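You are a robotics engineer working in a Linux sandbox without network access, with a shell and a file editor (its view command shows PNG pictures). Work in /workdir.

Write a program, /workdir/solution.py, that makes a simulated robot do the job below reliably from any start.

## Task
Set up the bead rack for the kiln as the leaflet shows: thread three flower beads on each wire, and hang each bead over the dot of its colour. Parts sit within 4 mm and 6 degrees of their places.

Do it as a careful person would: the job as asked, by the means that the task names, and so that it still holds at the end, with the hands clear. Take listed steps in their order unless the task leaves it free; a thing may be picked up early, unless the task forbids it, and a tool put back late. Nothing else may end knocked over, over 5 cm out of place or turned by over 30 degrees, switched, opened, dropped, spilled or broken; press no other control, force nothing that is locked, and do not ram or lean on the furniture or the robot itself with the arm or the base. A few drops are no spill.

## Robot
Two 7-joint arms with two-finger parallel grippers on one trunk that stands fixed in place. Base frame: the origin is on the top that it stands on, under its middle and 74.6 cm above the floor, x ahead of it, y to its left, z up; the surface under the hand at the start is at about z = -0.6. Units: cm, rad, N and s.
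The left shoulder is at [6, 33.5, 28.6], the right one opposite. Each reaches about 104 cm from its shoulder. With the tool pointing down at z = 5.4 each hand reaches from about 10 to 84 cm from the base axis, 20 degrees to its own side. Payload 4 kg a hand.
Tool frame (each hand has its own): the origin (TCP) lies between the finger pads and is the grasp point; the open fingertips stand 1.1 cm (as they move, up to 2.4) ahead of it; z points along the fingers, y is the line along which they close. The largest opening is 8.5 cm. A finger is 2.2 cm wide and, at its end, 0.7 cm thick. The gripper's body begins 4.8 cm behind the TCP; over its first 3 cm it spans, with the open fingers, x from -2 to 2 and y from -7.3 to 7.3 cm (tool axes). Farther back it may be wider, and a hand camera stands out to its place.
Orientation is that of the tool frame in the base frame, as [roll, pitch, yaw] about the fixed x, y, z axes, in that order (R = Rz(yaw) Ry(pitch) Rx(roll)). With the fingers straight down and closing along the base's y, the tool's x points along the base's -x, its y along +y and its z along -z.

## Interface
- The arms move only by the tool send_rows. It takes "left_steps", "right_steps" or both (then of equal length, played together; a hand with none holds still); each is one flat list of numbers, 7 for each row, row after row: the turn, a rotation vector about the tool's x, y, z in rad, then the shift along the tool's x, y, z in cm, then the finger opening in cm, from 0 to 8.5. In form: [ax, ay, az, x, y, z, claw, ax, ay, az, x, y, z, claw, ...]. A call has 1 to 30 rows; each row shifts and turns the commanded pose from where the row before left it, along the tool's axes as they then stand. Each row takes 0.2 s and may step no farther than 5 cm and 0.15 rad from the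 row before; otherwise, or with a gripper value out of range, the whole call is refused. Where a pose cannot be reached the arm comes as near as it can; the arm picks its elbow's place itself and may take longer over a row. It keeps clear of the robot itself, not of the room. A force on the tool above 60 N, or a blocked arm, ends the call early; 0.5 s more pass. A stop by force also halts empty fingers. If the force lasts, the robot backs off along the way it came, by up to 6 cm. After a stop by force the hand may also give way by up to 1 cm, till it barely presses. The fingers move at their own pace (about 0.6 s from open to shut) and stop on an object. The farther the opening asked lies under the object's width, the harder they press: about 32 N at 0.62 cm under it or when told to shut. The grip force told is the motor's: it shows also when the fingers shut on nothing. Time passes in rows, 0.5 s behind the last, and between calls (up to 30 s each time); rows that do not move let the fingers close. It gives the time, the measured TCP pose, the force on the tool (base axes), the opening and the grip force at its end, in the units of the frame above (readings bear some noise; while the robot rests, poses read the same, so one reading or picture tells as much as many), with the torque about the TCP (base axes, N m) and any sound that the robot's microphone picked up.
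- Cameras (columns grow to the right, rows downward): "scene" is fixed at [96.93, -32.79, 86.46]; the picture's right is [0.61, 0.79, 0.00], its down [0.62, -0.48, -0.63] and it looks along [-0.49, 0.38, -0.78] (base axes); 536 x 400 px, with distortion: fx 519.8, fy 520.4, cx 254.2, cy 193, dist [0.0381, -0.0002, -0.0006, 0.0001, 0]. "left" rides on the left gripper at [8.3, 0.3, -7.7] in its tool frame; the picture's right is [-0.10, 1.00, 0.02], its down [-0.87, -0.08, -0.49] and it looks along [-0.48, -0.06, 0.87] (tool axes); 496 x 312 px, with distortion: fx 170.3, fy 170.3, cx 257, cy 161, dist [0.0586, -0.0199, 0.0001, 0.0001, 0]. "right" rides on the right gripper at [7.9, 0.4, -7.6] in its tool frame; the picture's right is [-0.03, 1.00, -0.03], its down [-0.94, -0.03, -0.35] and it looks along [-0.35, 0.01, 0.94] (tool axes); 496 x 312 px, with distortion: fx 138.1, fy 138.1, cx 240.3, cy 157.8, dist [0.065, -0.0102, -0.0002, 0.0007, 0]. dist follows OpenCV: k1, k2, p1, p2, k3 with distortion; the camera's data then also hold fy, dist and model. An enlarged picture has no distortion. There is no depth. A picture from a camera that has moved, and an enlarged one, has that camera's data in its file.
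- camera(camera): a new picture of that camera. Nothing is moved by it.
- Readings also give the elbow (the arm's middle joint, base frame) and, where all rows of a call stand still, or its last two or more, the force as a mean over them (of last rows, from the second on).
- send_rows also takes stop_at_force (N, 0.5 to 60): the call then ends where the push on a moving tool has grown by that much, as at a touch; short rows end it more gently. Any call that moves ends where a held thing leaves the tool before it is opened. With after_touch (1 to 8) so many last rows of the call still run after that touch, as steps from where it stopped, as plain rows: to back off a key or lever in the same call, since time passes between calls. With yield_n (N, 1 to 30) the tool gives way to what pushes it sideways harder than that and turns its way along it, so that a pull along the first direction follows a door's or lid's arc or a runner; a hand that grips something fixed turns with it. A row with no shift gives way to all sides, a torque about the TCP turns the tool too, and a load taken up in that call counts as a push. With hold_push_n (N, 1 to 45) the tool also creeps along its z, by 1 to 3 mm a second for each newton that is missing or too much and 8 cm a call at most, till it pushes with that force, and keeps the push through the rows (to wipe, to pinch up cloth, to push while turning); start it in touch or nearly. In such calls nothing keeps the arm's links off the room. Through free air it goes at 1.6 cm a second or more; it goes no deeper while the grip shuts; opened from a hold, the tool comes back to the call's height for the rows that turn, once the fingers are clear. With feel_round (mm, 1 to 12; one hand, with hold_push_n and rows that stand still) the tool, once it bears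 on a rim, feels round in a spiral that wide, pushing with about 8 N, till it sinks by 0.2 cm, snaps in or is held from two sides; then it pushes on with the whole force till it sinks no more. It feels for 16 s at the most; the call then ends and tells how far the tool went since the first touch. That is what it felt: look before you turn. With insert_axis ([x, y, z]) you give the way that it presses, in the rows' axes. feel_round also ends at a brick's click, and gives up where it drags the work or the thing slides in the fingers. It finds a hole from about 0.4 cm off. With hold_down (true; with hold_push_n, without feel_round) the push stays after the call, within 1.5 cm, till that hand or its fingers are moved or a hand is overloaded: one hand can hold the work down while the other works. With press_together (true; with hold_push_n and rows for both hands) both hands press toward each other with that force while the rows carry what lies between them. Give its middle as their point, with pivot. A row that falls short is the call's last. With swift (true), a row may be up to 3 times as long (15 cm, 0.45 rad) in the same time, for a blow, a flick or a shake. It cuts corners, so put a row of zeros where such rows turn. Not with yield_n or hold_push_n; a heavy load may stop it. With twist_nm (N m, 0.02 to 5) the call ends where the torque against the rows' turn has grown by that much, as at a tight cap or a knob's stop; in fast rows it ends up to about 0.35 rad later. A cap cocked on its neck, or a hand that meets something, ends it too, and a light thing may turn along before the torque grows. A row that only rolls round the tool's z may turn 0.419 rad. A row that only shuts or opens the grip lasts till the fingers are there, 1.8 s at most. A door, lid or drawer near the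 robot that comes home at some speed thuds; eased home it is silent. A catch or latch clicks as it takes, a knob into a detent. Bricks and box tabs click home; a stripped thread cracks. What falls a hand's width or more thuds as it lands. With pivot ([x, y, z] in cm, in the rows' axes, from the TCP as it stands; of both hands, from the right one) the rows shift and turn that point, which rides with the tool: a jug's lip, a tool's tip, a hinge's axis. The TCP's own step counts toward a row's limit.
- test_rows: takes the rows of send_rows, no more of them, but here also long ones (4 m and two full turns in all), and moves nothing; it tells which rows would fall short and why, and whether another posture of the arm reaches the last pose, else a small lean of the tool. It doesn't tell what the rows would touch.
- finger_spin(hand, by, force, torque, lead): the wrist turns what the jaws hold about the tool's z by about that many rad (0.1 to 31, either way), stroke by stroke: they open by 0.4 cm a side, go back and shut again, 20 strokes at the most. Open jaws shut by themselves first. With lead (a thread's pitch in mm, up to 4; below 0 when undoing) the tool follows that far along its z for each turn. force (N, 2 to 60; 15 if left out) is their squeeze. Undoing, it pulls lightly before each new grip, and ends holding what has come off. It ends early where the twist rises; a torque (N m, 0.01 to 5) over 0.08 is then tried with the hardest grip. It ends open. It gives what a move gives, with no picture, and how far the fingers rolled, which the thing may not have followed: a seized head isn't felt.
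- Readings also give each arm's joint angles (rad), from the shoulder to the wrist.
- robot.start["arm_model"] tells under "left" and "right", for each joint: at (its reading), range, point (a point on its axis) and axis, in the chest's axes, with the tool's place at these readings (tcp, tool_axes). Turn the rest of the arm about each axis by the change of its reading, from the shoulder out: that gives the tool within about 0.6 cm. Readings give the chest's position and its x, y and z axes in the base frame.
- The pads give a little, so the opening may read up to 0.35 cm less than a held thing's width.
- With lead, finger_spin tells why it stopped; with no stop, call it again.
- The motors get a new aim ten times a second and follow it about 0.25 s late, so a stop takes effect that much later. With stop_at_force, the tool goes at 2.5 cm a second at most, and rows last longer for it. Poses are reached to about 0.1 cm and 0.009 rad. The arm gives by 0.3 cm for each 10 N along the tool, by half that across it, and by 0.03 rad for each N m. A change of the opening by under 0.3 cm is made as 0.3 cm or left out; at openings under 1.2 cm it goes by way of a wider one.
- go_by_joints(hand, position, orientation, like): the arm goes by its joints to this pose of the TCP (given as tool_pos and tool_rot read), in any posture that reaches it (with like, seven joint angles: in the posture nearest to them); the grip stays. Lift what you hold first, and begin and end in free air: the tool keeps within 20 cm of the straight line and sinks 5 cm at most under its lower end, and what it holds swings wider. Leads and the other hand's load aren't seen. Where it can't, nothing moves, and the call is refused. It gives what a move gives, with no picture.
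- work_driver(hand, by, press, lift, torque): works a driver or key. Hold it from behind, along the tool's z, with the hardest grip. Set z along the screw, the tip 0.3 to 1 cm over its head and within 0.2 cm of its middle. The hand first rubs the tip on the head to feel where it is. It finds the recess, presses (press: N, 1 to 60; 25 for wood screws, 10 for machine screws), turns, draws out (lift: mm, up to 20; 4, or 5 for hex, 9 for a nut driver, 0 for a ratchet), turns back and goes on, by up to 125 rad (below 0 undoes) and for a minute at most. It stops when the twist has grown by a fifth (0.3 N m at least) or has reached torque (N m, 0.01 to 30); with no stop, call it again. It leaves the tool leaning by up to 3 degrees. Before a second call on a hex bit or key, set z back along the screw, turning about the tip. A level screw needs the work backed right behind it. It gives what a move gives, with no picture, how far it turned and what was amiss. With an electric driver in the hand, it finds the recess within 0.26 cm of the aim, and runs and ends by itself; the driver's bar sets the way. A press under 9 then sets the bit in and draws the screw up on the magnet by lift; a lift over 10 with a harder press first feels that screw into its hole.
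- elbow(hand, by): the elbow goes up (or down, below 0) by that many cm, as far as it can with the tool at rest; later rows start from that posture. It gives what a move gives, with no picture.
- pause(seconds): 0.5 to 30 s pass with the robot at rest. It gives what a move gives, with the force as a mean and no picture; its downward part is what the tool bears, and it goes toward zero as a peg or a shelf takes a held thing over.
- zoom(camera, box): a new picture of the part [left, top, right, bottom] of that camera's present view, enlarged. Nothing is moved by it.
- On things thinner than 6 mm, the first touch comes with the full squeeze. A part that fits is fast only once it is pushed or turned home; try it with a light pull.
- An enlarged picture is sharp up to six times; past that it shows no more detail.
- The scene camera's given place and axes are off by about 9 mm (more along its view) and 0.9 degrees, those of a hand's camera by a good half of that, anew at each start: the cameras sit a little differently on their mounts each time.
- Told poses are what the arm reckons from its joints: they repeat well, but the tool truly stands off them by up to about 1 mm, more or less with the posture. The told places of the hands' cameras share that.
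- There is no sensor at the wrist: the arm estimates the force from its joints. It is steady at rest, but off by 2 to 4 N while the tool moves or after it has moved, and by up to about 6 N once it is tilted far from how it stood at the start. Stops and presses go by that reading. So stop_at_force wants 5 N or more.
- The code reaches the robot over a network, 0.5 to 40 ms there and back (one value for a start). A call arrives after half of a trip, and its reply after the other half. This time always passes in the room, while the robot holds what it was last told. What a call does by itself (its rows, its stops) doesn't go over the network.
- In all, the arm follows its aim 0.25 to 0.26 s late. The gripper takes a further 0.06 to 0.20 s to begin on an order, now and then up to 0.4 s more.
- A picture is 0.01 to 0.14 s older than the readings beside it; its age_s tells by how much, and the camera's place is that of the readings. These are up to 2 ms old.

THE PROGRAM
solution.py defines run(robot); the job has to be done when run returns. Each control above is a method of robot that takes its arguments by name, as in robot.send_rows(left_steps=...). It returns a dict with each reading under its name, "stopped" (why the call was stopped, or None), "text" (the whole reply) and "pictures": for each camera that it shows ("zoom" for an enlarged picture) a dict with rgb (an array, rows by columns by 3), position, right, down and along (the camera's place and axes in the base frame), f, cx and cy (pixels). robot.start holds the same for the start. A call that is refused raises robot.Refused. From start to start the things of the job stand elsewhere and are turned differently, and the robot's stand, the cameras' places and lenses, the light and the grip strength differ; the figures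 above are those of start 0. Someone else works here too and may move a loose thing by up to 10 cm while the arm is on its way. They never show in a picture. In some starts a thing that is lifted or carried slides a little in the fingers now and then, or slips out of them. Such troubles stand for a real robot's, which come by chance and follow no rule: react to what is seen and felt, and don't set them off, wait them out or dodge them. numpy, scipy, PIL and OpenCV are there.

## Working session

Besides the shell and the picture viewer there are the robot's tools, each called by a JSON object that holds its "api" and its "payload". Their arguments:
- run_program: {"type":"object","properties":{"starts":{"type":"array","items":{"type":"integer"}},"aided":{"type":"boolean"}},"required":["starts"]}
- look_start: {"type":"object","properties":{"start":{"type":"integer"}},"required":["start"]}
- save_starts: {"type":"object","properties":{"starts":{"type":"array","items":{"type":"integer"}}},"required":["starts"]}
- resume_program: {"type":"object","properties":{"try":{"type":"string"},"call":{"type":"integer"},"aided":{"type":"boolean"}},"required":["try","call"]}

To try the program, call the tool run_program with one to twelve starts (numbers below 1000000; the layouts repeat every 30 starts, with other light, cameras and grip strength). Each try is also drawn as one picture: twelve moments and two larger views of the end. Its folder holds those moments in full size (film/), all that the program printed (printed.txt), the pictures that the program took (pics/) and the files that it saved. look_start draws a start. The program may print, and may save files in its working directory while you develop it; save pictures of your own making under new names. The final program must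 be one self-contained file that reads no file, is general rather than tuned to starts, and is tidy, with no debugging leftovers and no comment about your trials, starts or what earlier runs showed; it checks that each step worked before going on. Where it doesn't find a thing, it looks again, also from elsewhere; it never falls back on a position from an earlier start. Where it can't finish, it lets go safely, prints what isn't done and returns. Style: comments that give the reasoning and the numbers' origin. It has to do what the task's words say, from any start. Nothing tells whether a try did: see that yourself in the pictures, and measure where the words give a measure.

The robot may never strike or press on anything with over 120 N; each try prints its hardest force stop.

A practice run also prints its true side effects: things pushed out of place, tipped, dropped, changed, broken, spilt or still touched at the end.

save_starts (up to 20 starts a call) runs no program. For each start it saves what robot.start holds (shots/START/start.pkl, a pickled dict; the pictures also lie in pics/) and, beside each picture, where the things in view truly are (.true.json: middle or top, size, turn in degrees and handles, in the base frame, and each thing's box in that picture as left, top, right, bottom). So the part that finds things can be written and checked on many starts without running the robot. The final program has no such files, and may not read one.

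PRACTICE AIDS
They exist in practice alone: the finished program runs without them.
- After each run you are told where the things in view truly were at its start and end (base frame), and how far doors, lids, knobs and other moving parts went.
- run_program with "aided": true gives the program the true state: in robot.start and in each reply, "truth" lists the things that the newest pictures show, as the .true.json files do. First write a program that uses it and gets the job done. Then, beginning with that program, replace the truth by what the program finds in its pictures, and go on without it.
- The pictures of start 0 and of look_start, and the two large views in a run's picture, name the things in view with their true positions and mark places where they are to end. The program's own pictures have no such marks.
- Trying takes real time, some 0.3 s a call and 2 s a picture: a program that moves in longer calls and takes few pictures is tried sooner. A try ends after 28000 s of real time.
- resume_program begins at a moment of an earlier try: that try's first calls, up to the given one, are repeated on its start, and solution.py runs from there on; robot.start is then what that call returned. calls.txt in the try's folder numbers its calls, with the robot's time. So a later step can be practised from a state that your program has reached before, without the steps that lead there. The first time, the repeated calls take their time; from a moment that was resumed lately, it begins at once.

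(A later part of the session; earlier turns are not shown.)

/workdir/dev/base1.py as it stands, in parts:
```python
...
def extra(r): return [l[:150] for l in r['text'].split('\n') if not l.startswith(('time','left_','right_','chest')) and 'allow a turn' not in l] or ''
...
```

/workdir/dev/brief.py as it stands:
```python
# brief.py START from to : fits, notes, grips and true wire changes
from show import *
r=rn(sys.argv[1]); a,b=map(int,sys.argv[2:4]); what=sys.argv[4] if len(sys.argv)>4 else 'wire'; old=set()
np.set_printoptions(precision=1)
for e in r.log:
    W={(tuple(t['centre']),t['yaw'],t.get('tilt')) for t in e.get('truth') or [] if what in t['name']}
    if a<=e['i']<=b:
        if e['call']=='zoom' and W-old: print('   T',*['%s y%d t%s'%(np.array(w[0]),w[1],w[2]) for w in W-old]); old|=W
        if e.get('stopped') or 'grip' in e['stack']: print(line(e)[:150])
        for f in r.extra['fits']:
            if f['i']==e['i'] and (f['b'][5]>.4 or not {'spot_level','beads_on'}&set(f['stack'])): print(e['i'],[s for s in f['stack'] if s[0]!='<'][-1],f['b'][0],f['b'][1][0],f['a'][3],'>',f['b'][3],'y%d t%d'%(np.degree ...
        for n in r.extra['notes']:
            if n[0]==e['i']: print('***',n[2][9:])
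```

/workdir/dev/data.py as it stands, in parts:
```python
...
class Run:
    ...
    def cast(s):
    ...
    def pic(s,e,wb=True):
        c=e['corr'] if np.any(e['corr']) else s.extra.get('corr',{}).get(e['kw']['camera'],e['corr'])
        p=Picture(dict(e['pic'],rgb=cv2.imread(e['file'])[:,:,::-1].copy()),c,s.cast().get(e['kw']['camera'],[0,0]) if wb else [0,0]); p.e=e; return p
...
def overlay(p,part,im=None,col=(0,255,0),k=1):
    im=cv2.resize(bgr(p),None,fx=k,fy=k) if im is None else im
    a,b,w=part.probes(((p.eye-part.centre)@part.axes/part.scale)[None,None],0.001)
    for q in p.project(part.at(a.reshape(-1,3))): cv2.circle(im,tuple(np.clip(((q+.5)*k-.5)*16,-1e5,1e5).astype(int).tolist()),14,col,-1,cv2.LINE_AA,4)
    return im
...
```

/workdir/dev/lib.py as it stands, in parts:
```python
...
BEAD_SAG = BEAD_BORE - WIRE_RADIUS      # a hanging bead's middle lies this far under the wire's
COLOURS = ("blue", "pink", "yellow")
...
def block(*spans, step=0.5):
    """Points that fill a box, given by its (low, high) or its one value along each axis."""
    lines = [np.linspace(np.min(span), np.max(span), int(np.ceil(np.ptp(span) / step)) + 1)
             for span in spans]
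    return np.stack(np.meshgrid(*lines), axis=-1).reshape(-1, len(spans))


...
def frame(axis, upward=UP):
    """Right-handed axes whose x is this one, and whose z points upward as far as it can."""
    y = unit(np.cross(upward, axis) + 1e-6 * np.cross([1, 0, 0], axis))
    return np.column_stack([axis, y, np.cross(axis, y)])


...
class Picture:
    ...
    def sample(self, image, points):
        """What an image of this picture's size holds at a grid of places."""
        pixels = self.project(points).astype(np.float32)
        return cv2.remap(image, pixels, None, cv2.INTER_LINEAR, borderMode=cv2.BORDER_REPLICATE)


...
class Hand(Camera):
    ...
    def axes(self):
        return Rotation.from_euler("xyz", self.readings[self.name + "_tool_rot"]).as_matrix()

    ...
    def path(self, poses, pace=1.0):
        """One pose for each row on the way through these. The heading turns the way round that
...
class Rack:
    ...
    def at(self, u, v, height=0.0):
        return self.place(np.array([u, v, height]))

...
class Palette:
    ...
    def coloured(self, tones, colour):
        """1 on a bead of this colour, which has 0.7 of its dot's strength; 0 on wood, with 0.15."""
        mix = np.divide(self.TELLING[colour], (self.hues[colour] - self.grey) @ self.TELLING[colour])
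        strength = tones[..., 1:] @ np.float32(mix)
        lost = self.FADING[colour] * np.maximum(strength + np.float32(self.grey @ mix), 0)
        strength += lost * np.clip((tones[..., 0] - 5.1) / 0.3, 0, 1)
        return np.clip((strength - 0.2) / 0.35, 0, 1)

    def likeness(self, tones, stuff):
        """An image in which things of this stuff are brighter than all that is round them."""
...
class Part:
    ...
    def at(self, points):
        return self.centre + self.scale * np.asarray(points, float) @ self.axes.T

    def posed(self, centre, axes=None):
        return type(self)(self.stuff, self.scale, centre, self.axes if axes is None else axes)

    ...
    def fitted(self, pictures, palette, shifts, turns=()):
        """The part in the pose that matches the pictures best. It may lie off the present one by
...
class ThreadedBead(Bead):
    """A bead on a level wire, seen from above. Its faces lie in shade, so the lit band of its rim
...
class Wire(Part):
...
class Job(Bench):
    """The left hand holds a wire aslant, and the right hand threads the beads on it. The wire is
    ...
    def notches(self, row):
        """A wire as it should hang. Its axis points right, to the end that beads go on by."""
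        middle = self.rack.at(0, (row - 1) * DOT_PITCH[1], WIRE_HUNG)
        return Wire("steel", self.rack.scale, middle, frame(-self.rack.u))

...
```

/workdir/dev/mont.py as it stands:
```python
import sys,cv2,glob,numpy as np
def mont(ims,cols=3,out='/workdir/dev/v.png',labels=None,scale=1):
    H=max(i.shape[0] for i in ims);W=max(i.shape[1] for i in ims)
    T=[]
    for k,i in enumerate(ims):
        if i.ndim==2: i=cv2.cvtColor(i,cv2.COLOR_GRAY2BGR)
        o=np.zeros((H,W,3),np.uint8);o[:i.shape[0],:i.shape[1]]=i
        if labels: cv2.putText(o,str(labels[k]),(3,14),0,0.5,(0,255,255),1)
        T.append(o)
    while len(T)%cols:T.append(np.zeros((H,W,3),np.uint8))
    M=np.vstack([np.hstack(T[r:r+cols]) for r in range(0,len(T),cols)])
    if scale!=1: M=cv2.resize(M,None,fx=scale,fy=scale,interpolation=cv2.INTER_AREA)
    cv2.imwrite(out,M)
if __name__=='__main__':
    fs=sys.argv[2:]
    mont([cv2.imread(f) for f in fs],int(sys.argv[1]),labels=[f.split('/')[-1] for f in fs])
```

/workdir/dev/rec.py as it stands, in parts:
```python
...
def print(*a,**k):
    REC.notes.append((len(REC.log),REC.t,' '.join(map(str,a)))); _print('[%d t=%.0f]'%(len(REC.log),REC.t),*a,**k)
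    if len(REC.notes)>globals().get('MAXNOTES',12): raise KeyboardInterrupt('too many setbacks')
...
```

```bash
cd /workdir
cd dev; for a in "117 353 457" "112 197 245"; do echo == $a; python3 brief.py $a | grep -v "spot_level" | uniq | grep -v "m0.[0-3].* \[" ; done; python3 brief.py 107 76 175 plate | grep -v spot_level
```

```text
== 117 353 457
*** a part slipped out of the left hand.
   T [34.3 28.2  2.4] y-85 t15 [42.1 24.9  2.1] y-84 t105 [39.4  3.3  7.4] y-85 t15
373 inspect Wire s [43.5 12.5  7.5] > [43.2 17.1  6.3] y-80 t49 m0.69 [367, 370, 373]
376 take Wire s [43.2 17.1  6.3] > [43.1 17.1  6.3] y-82 t49 m0.23 
*** a wire is not where it was.
383 inspect Wire s [43.2 17.1  6.3] > [42.4 22.9  4.6] y-83 t81 m0.70 [380, 383]
386 take Wire s [42.4 22.9  4.6] > [42.4 22.9  4.9] y-88 t81 m0.24 
*** a wire is not where it was.
393 inspect Wire s [42.4 22.9  4.6] > [42.5 22.8 -2.2] y94 t85 m0.71 [390, 393]
393 beads_on ThreadedBead y [42.5 22.8  0.7] > [42.6 22.4  0.7] y94 t0 m0.41 [390, 393]
396 take Wire s [42.5 22.8  0.9] > [42.2 23.5  0.9] y96 t0 m0.88 
398 393.4 l take_wire>take>feel>_inj n6 [41.9 26.5  3.1] o1.48 F[-0.  0. -0.] STOP stopped in row 6 (left hand): 
399 394.5 l take_wire>take>grip>_inj n1 [41.9 26.5  3.1] o0.32 F[-0.  1. -1.]
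   T [43.9  5.2 12.2] y-85 t105
405 401.3 l hang_wire>release>grip>_inj n1 [43.9  6.8  9.8] o1.39 F[ 1.  0. -1.]
   T [43.9  5.2  7.4] y-85 t105
409 measure_row Wire s [44.1  3.8  7.4] > [44.1  5.2  7.4] y-84 t0 m0.98 
409 beads_on ThreadedBead y [44.1  5.2  7.2] > [44.2  0.6  7.2] y-84 t0 m0.45 
412 take Wire s [44.1  5.2  7.4] > [44.   5.2  7.4] y-84 t0 m0.91 
415 411.3 l take_wire>take>grip>_inj n1 [43.6  8.2  9.1] o0.35 F[-0.  0. -1.]
*** a part slipped out of the left hand.
   T [128.4  21.4 -77.9] y-158 t165
453 inspect Wire s [60.1  4.7  2.3] > [60.6  5.4  0.3] y-84 t0 m0.63 [450, 453]
*** the left hand finds no way to where it is needed.
== 112 197 245
*** a part slipped out of the left hand.
   T [42.9 24.   2. ] y-88 t15 [51.3 18.3  0.5] y-87 t15 [39.1 23.8  2. ] y-88 t15
237 inspect Wire s [52.5 19.5  1.9] > [51.3 18.3  0.4] y-87 t0 m0.97 [234, 237]
240 take Wire s [51.3 18.3  0.5] > [51.3 18.3  0.5] y-86 t0 m0.92 
243 226.2 l take_wire>take>feel>_inj n6 [51.2 21.4  2.7] o1.48 F[-0.  0.  1.] STOP stopped in row 6 (left hand): 
244 227.1 l take_wire>take>grip>_inj n1 [51.3 21.4  3. ] o0.00 F[0. 0. 5.]
*** the fingers did not close on a wire.
245 227.6 l recover>move_by>follow>_inj n2 [51.2 21.4  3.5] o0.00 F[-1.  0. -1.] STOP stopped in row 1 (left hand): 
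*** a part slipped out of the right hand.
   T [40.2 -7.8  1.5] y-99 t90 [ 41.3 -17.8   4. ] y-107 t0
87 inspect Plate w [51.7 -6.3  4. ] > [51.5 -4.9  3.5] y4 t0 m0.31 [84, 87]
93 inspect FallenPlate w [41.  -8.2  2.2] > [40.2 -7.8  1.5] y-1 t0 m1.00 [90, 93]
98 take Plate w [ 41.3 -17.7   4. ] > [ 41.3 -17.7   4. ] y-17 t0 m0.89 
101 103.0 r seat_plate>take_plate>take_by_faces>take>grip>_inj n1 [ 41.3 -17.7   7.2] o1.36 F[-2. -1.  1.]
   T [46.9 14.   8.7] y-91 t0 [40.2 -7.8  1.5] y-98 t90
105 remeasure Plate w [46.9 14.   8.6] > [46.9 14.   8.7] y-1 t0 m0.83 
105 remeasure Plate w [46.9 14.   8.6] > [46.9 14.   8.7] y-1 t0 m0.83 
105 remeasure Plate w [46.9 14.   8.6] > [46.6 14.   8.6] y-1 t-4 m0.89 
107 110.2 r seat_plate>lower_plate>feel>_inj n14 [46.8 14.   8.8] o1.36 F[-1. -1. -1.] STOP stopped in row 14 (right hand)
108 111.1 r seat_plate>release>grip>_inj n1 [46.9 14.   8.8] o2.53 F[-1. -1.  1.]
   T [40.2 -7.8  1.5] y-97 t90 [46.9 14.   5.6] y-92 t0
115 inspect Plate w [46.9 14.   5.6] > [46.9 14.1  5.5] y-1 t0 m1.00 [112, 115]
120 124.4 r seat_plate>take_plate>drag>feel>_inj n6 [40.2 -7.7  4.5] o0.00 F[-0. -2.  1.] STOP stopped in row 6 (right hand):
*** a plate had to be drawn into the open.
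   T [ 50.9 -15.5   1.5] y-161 t90
130 inspect FallenPlate w [ 50.8 -15.3   1.5] > [ 50.9 -15.4   1.5] y-3 t0 m1.00 [127, 130]
133 take FallenPlate w [ 50.9 -15.4   1.5] > [ 50.8 -15.4   1.5] y-3 t0 m0.99 
136 143.9 r seat_plate>take_plate>take_by_edges>take>grip>_inj n1 [ 53.3 -15.6   2.9] o6.48 F[-2. -1.  0.]
138 145.4 r seat_plate>hand_over>go>follow>_inj n12 [ 53.3 -15.6  11.9] o0.00 F[ 1. -0.  0.] STOP stopped in row 5 (right hand):
*** a part slipped out of the right hand.
   T [ 51.  -15.2   1.5] y-161 t90
149 inspect FallenPlate w [ 51.6 -15.4   2.2] > [ 51.  -15.2   1.4] y-2 t0 m1.00 [146, 149]
152 take FallenPlate w [ 51.  -15.2   1.4] > [ 50.9 -15.2   1.4] y-2 t0 m0.99 
155 162.6 r seat_plate>take_plate>take_by_edges>take>grip>_inj n1 [ 53.4 -15.3   2.8] o6.43 F[-1.  2. -0.]
157 164.7 r seat_plate>hand_over>go>follow>_inj n12 [ 55.6 -11.4  14.5] o0.00 F[-3. -1. -1.] STOP stopped in row 7 (right hand):
*** a part slipped out of the right hand.
   T [ 51.2 -15.3   1.5] y-161 t90
168 inspect Plate w [52.7 -6.2  4. ] > [51.9 -4.8  3.6] y-179 t0 m0.37 [165, 168]
174 inspect FallenPlate w [ 51.7 -15.5   2.2] > [ 51.1 -15.3   1.5] y-9 t0 m1.00 [171, 174]
```

```bash
cd /workdir/dev; python3 brief.py 110 286 745 | grep -v "spot_level\|settled\|park" | uniq | grep -v "m-*0.[0-4].* \[" | cut -c1-130; cat > falsetb.py <<'E'
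import os; os.environ['OMP_NUM_THREADS']='1'; os.environ['OPENBLAS_NUM_THREADS']='1'
from data import *
from multiprocessing import Pool
def one(name):
    r=Run(name); r.cast(); j=Job.__new__(Job); j.rack=r.rack; out=[]
    Z=[e for e in r.z if 'measure_row' in e['stack']][:2]+[e for e in r.z if 'sight_dots' in e['stack'] and e['kw']['camera']=='left'][::2]
    for e in Z:
        p=r.pic(e); w=j.notches(2)
        for c in COLOURS: out.append(ThreadedBead(c,w.scale,w.at([0,0,-BEAD_SAG]),w.axes).fitted([p],r.pal,w.axes.T[:2]*[[9],[.3]]).match)
    return out
with Pool(2) as P: O=sum(P.map(one,[os.path.basename(d) for d in glob.glob('/workdir/runs/02[12]*')]),[])
print(len(O),np.percentile(O,[50,90,99,100]))
E
python3 falsetb.py
```

```text
*** a part slipped out of the left hand.
   T [45.5  1.3  7.2] y-96 t27 [45.6 25.9  2.7] y-93 t15 [41.7 26.1  2.7] y-93 t15
329 inspect Wire s [42.   9.3  2.7] > [45.6  2.1  7.4] y83 t23 m0.66 [326, 329]
329 beads_on ThreadedBead b [45.6  2.2  7.2] > [44.8 -4.   4.5] y83 t23 m0.63 [326, 329]
341 inspect Bead y [42.1 -2.1  1.3] > [43.7 -0.6  2.4] y111 t-1 m0.53 [338, 341]
382 inspect Bead p [44.6 -6.4  3.3] > [44.7 -6.6  4.1] y-102 t-6 m0.71 [374, 377, 382]
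388 inspect Bead y [45.1 -6.   1.3] > [44.8 -5.  -0. ] y81 t16 m0.52 [385, 388]
400 inspect Bead y [43.8 -6.2  1.3] > [44.7 -5.3  3.3] y64 t1 m0.73 [397, 400]
403 inspect Bead y [44.7 -5.3  3.3] > [44.8 -5.2  4.1] y78 t4 m0.59 [397, 400, 403]
425 inspect Bead y [44.3 -3.2  1.3] > [43.  -1.6  2.3] y-179 t7 m0.50 [422, 425]
428 inspect Bead y [43.  -1.6  2.3] > [43.3 -0.2  2.3] y158 t0 m0.56 [422, 425, 428]
447 inspect Bead y [42.9 -1.6  2.4] > [43.  -0.2  2.2] y4 t11 m0.55 [441, 444, 447]
536 inspect Bead y [44.6 -5.6  2.9] > [44.9 -5.3  3.8] y95 t0 m0.60 [530, 533, 536]
597 take Wire s [45.6  2.1  7.4] > [45.7  1.8  7.3] y83 t23 m0.77 
601 574.7 l take_wire>take>grip>_inj n1 [45.3 -1.9  7.6] o0.36 F[-1.  0.  1.]
   T [43.1 -0.2 11.6] y86 t15
612 598.1 l make_handy>hang_wire>release>grip>_inj n1 [43.3  2.4 10. ] o1.41 F[-1. -2.  0.]
   T [43.1 -0.3  8.1] y86 t15
616 measure_row Wire s [43.  -0.9  8.1] > [43.1 -0.3  8.1] y-92 t0 m0.93 
616 beads_on ThreadedBead y [43.1 -0.3  7.9] > [43.4 -1.2  7.9] y-92 t0 m0.43 
619 take Bead p [59.2 16.   1.6] > [59.2 16.   1.6] y0 t90 m1.00 
622 609.3 l make_handy>take_bead>take>grip>_inj n1 [59.2 16.   3.5] o2.83 F[ 0. -0.  0.]
625 614.5 l make_handy>set_down>feel>_inj n6 [ 54.  -18.5   4.8] o2.79 F[ 1. -1.  1.] STOP stopped in row 6 (left hand): 
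626 615.4 l make_handy>set_down>release>grip>_inj n1 [ 53.9 -18.5   4.8] o3.95 F[-0. -1. -1.]
633 inspect Bead p [ 54.  -18.5   3. ] > [ 53.4 -17.8   1.7] y-47 t80 m0.98 [630, 633]
636 take Wire s [43.1 -0.3  8.1] > [43.  -0.3  8.1] y-93 t0 m0.83 
640 626.7 l take_wire>take>grip>_inj n1 [43.3  3.   9.9] o0.36 F[-1. -1.  0.]
*** a part slipped out of the left hand.
   T [46.4 -1.   9. ] y110 t15
658 inspect Wire s [47.9 -1.2  8.1] > [47.5 -4.1  8.9] y-94 t-33 m0.51 [655, 658]
677 inspect Bead y [ 56.1 -15.8   1.3] > [ 56.3 -16.    1.6] y-13 t88 m0.99 [674, 677]
683 inspect Bead p [ 57.6 -13.2   1.3] > [ 57.6 -13.6   1.6] y-22 t86 m0.99 [680, 683]
689 inspect Bead b [ 54.8 -19.9   1.3] > [ 55.1 -20.3   1.6] y-2 t85 m0.98 [686, 689]
694 take Wire s [47.5 -4.1  8.9] > [47.1 -4.1  8.9] y-91 t-33 m0.23 
*** a wire is not where it was.
703 inspect Wire s [47.5 -4.1  8.9] > [47.9 -8.2 11.5] y-101 t-67 m0.50 [700, 703]
*** a wire had to be drawn into the open.
723 take Wire s [50.4 -4.7 13.4] > [49.7 -4.4 13.6] y-98 t-42 m0.18 
*** a wire is not where it was.
733 inspect Wire s [50.4 -4.7 13.4] > [50.  -8.3 11.6] y-99 t-55 m0.57 [730, 733]
738 take Wire s [50.  -8.3 11.6] > [49.8 -8.4 11.4] y-99 t-55 m0.08 
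*** a wire is not where it was.
360 [0.24557245 0.41927016 0.61007619 0.65842329]
```

```bash
cd /workdir/dev; cat > falsetb.py <<'E'
import os; os.environ['OMP_NUM_THREADS']='1'; os.environ['OPENBLAS_NUM_THREADS']='1'
from data import *
from multiprocessing import Pool
def one(name):
    r=Run(name); r.cast(); j=Job.__new__(Job); j.rack=r.rack; out=[]
    Z=[e for e in r.z if 'measure_row' in e['stack']][:2]
    for e in Z:
        p=r.pic(e); w=j.notches(2)
        for c in COLOURS:
            b=ThreadedBead(c,w.scale,w.at([0,0,-BEAD_SAG]),w.axes).fitted([p],r.pal,w.axes.T[:2]*[[9],[.3]]); out.append((b.match,name,e['i'],b))
    return out
with Pool(2) as P: O=sum(P.map(one,[os.path.basename(d) for d in glob.glob('/workdir/runs/02[012]*')]),[])
for c in COLOURS: print(c,np.percentile([o[0] for o in O if o[3].stuff==c],[50,90,99,100]))
O.sort(key=lambda o:-o[0]); ims=[]
r=Run('023_start117'); f=[f for f in r.extra['fits'] if f['i']==409 and f['b'][1]=='yellow'][0]
for m,n,i,b in O[:4:2]+[(.45,r.name,409,ThreadedBead(*f['b'][1:5]))]:
    r=Run(n); r.cast(); p=r.pic(r.log[i-1]); L=np.dstack([np.clip(r.pal.likeness(p.tones,b.stuff)*48,0,255)]*3).astype(np.uint8)
    ims.append(np.vstack([overlay(p,b),overlay(p,b,L)])); print(m,n,i,b.stuff)
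cv2.imwrite('v.png',np.hstack(ims))
E
python3 falsetb.py
```

```text
blue [0.         0.29087573 0.41787549 0.44058413]
pink [0.         0.22357408 0.34868198 0.36520287]
yellow [0.35789629 0.50200059 0.58555956 0.60773789]
0.6077378938178055 021_start94 281 yellow
0.5617954730987549 020_start60 288 yellow
0.45 023_start117 409 yellow
```

View /workdir/dev/v.png

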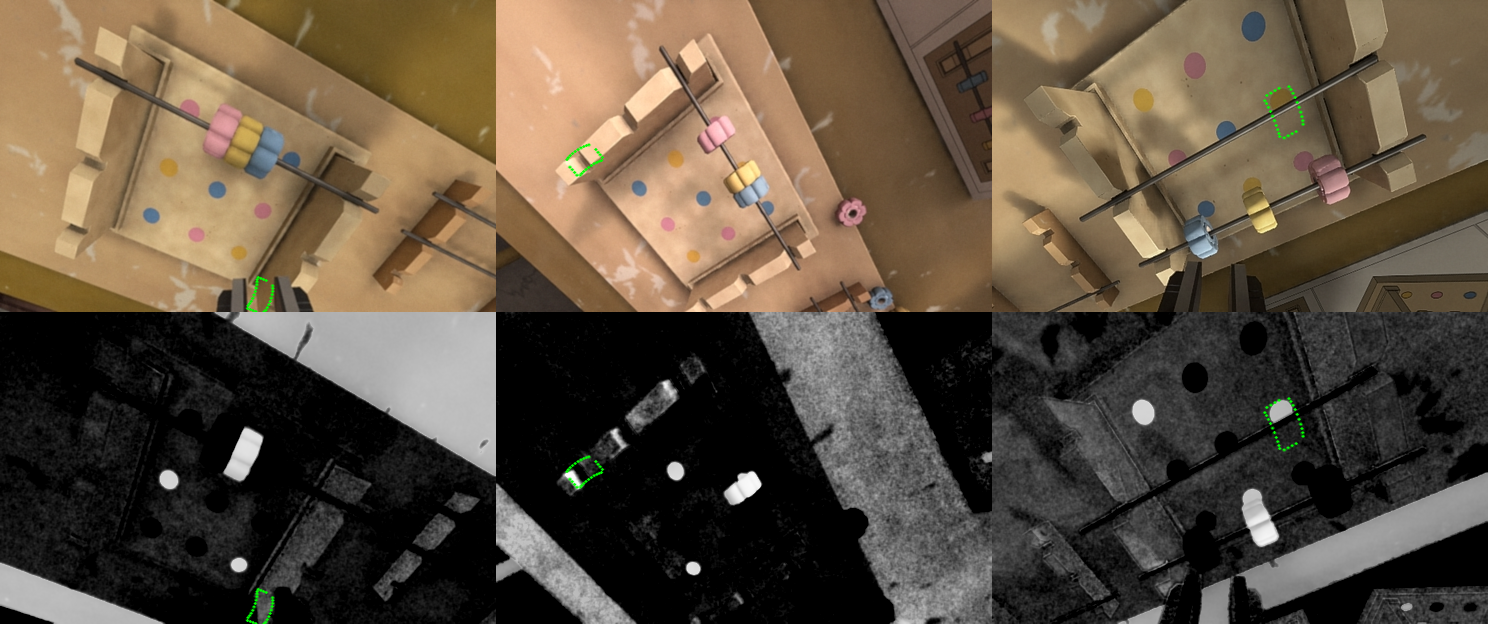

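```bash
cd /workdir; cd dev; cat > falsetb.py <<'E'
import os; os.environ['OMP_NUM_THREADS']='1'; os.environ['OPENBLAS_NUM_THREADS']='1'
from data import *
from multiprocessing import Pool
np.set_printoptions(precision=2,suppress=True,linewidth=200)
def fill(b,p,pal):
    face=b.posed(b.centre,frame(b.axis,p.eye-b.centre)).at(block((-.4,.4),(-1,1),.7,step=.2))
    return pal.coloured(p.sample(p.tones,face[None]),b.stuff).mean()
def one(name):
    r=Run(name); r.cast(); j=Job.__new__(Job); j.rack=r.rack; out=[]
    for e in [e for e in r.z if 'measure_row' in e['stack']][:2]:
        p=r.pic(e)
        for w in (j.notches(1),j.notches(2)):
          for c in COLOURS:
            b=ThreadedBead(c,w.scale,w.at([0,0,-BEAD_SAG]),w.axes).fitted([p],r.pal,w.axes.T[:2]*[[9],[.3]]); out.append((False,c,b.match,fill(b,p,r.pal),name,e['i']))
    for f in r.extra['fits']:
        if f['b'][0]=='ThreadedBead' and f['b'][5]>.35:
            p=r.pic(r.log[f['pics'][0]-1]); b=ThreadedBead(*f['b'][1:5]); b.match=f['b'][5]
            if b.match<.8: b=ThreadedBead(*f['a'][1:5]).fitted([p],r.pal,f['shifts'])
            out.append((True,b.stuff,b.match,fill(b,p,r.pal),name,f['i']))
    return out
with Pool(2) as P: O=sum(P.map(one,[os.path.basename(d) for d in glob.glob('/workdir/runs/02[012]*')]),[])
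for c in COLOURS:
    for t in(True,False):
        S=[o for o in O if o[:2]==(t,c)]; A=np.array([o[2:4] for o in S]); q=[0,1,5] if t else [95,99,100]
        print(c,t,len(A),'m',np.percentile(A[:,0],q),'fill',np.percentile(A[:,1],q),'prod',np.percentile(A.prod(1),q),[(o[4][9:],o[5],round(float(o[2]),2),round(float(o[3]),2)) for o in sorted(S,key=lambda o:o[2]*o[3]*(1 if t else -1))[:3]])
E
python3 falsetb.py
```

```text
blue True 618 m [0.81 0.86 0.9 ] fill [0.99 1.   1.  ] prod [0.81 0.86 0.9 ] [('97', 778, 0.81, 1.0), ('68', 308, 0.83, 1.0), ('103', 281, 0.84, 1.0)]
blue False 140 m [0.38 0.45 0.55] fill [0.37 0.57 0.71] prod [0.14 0.2  0.32] [('102', 290, 0.45, 0.71), ('98', 273, 0.4, 0.51), ('98', 256, 0.3, 0.61)]
pink True 619 m [0.36 0.77 0.84] fill [0.22 0.85 1.  ] prod [0.08 0.72 0.84] [('93', 383, 0.36, 0.22), ('98', 659, 0.53, 0.72), ('98', 662, 0.73, 0.77)]
pink False 140 m [0.39 0.39 0.45] fill [0.4  0.44 0.45] prod [0.15 0.17 0.2 ] [('97', 336, 0.45, 0.44), ('88', 277, 0.38, 0.44), ('97', 348, 0.39, 0.41)]
yellow True 618 m [0.41 0.7  0.84] fill [0.3  0.75 0.99] prod [0.12 0.52 0.83] [('93', 383, 0.41, 0.3), ('97', 757, 0.52, 0.67), ('97', 760, 0.78, 0.56)]
yellow False 140 m [0.58 0.65 0.68] fill [0.67 0.78 0.82] prod [0.33 0.45 0.48] [('98', 273, 0.68, 0.71), ('77', 272, 0.59, 0.76), ('98', 256, 0.65, 0.68)]
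```

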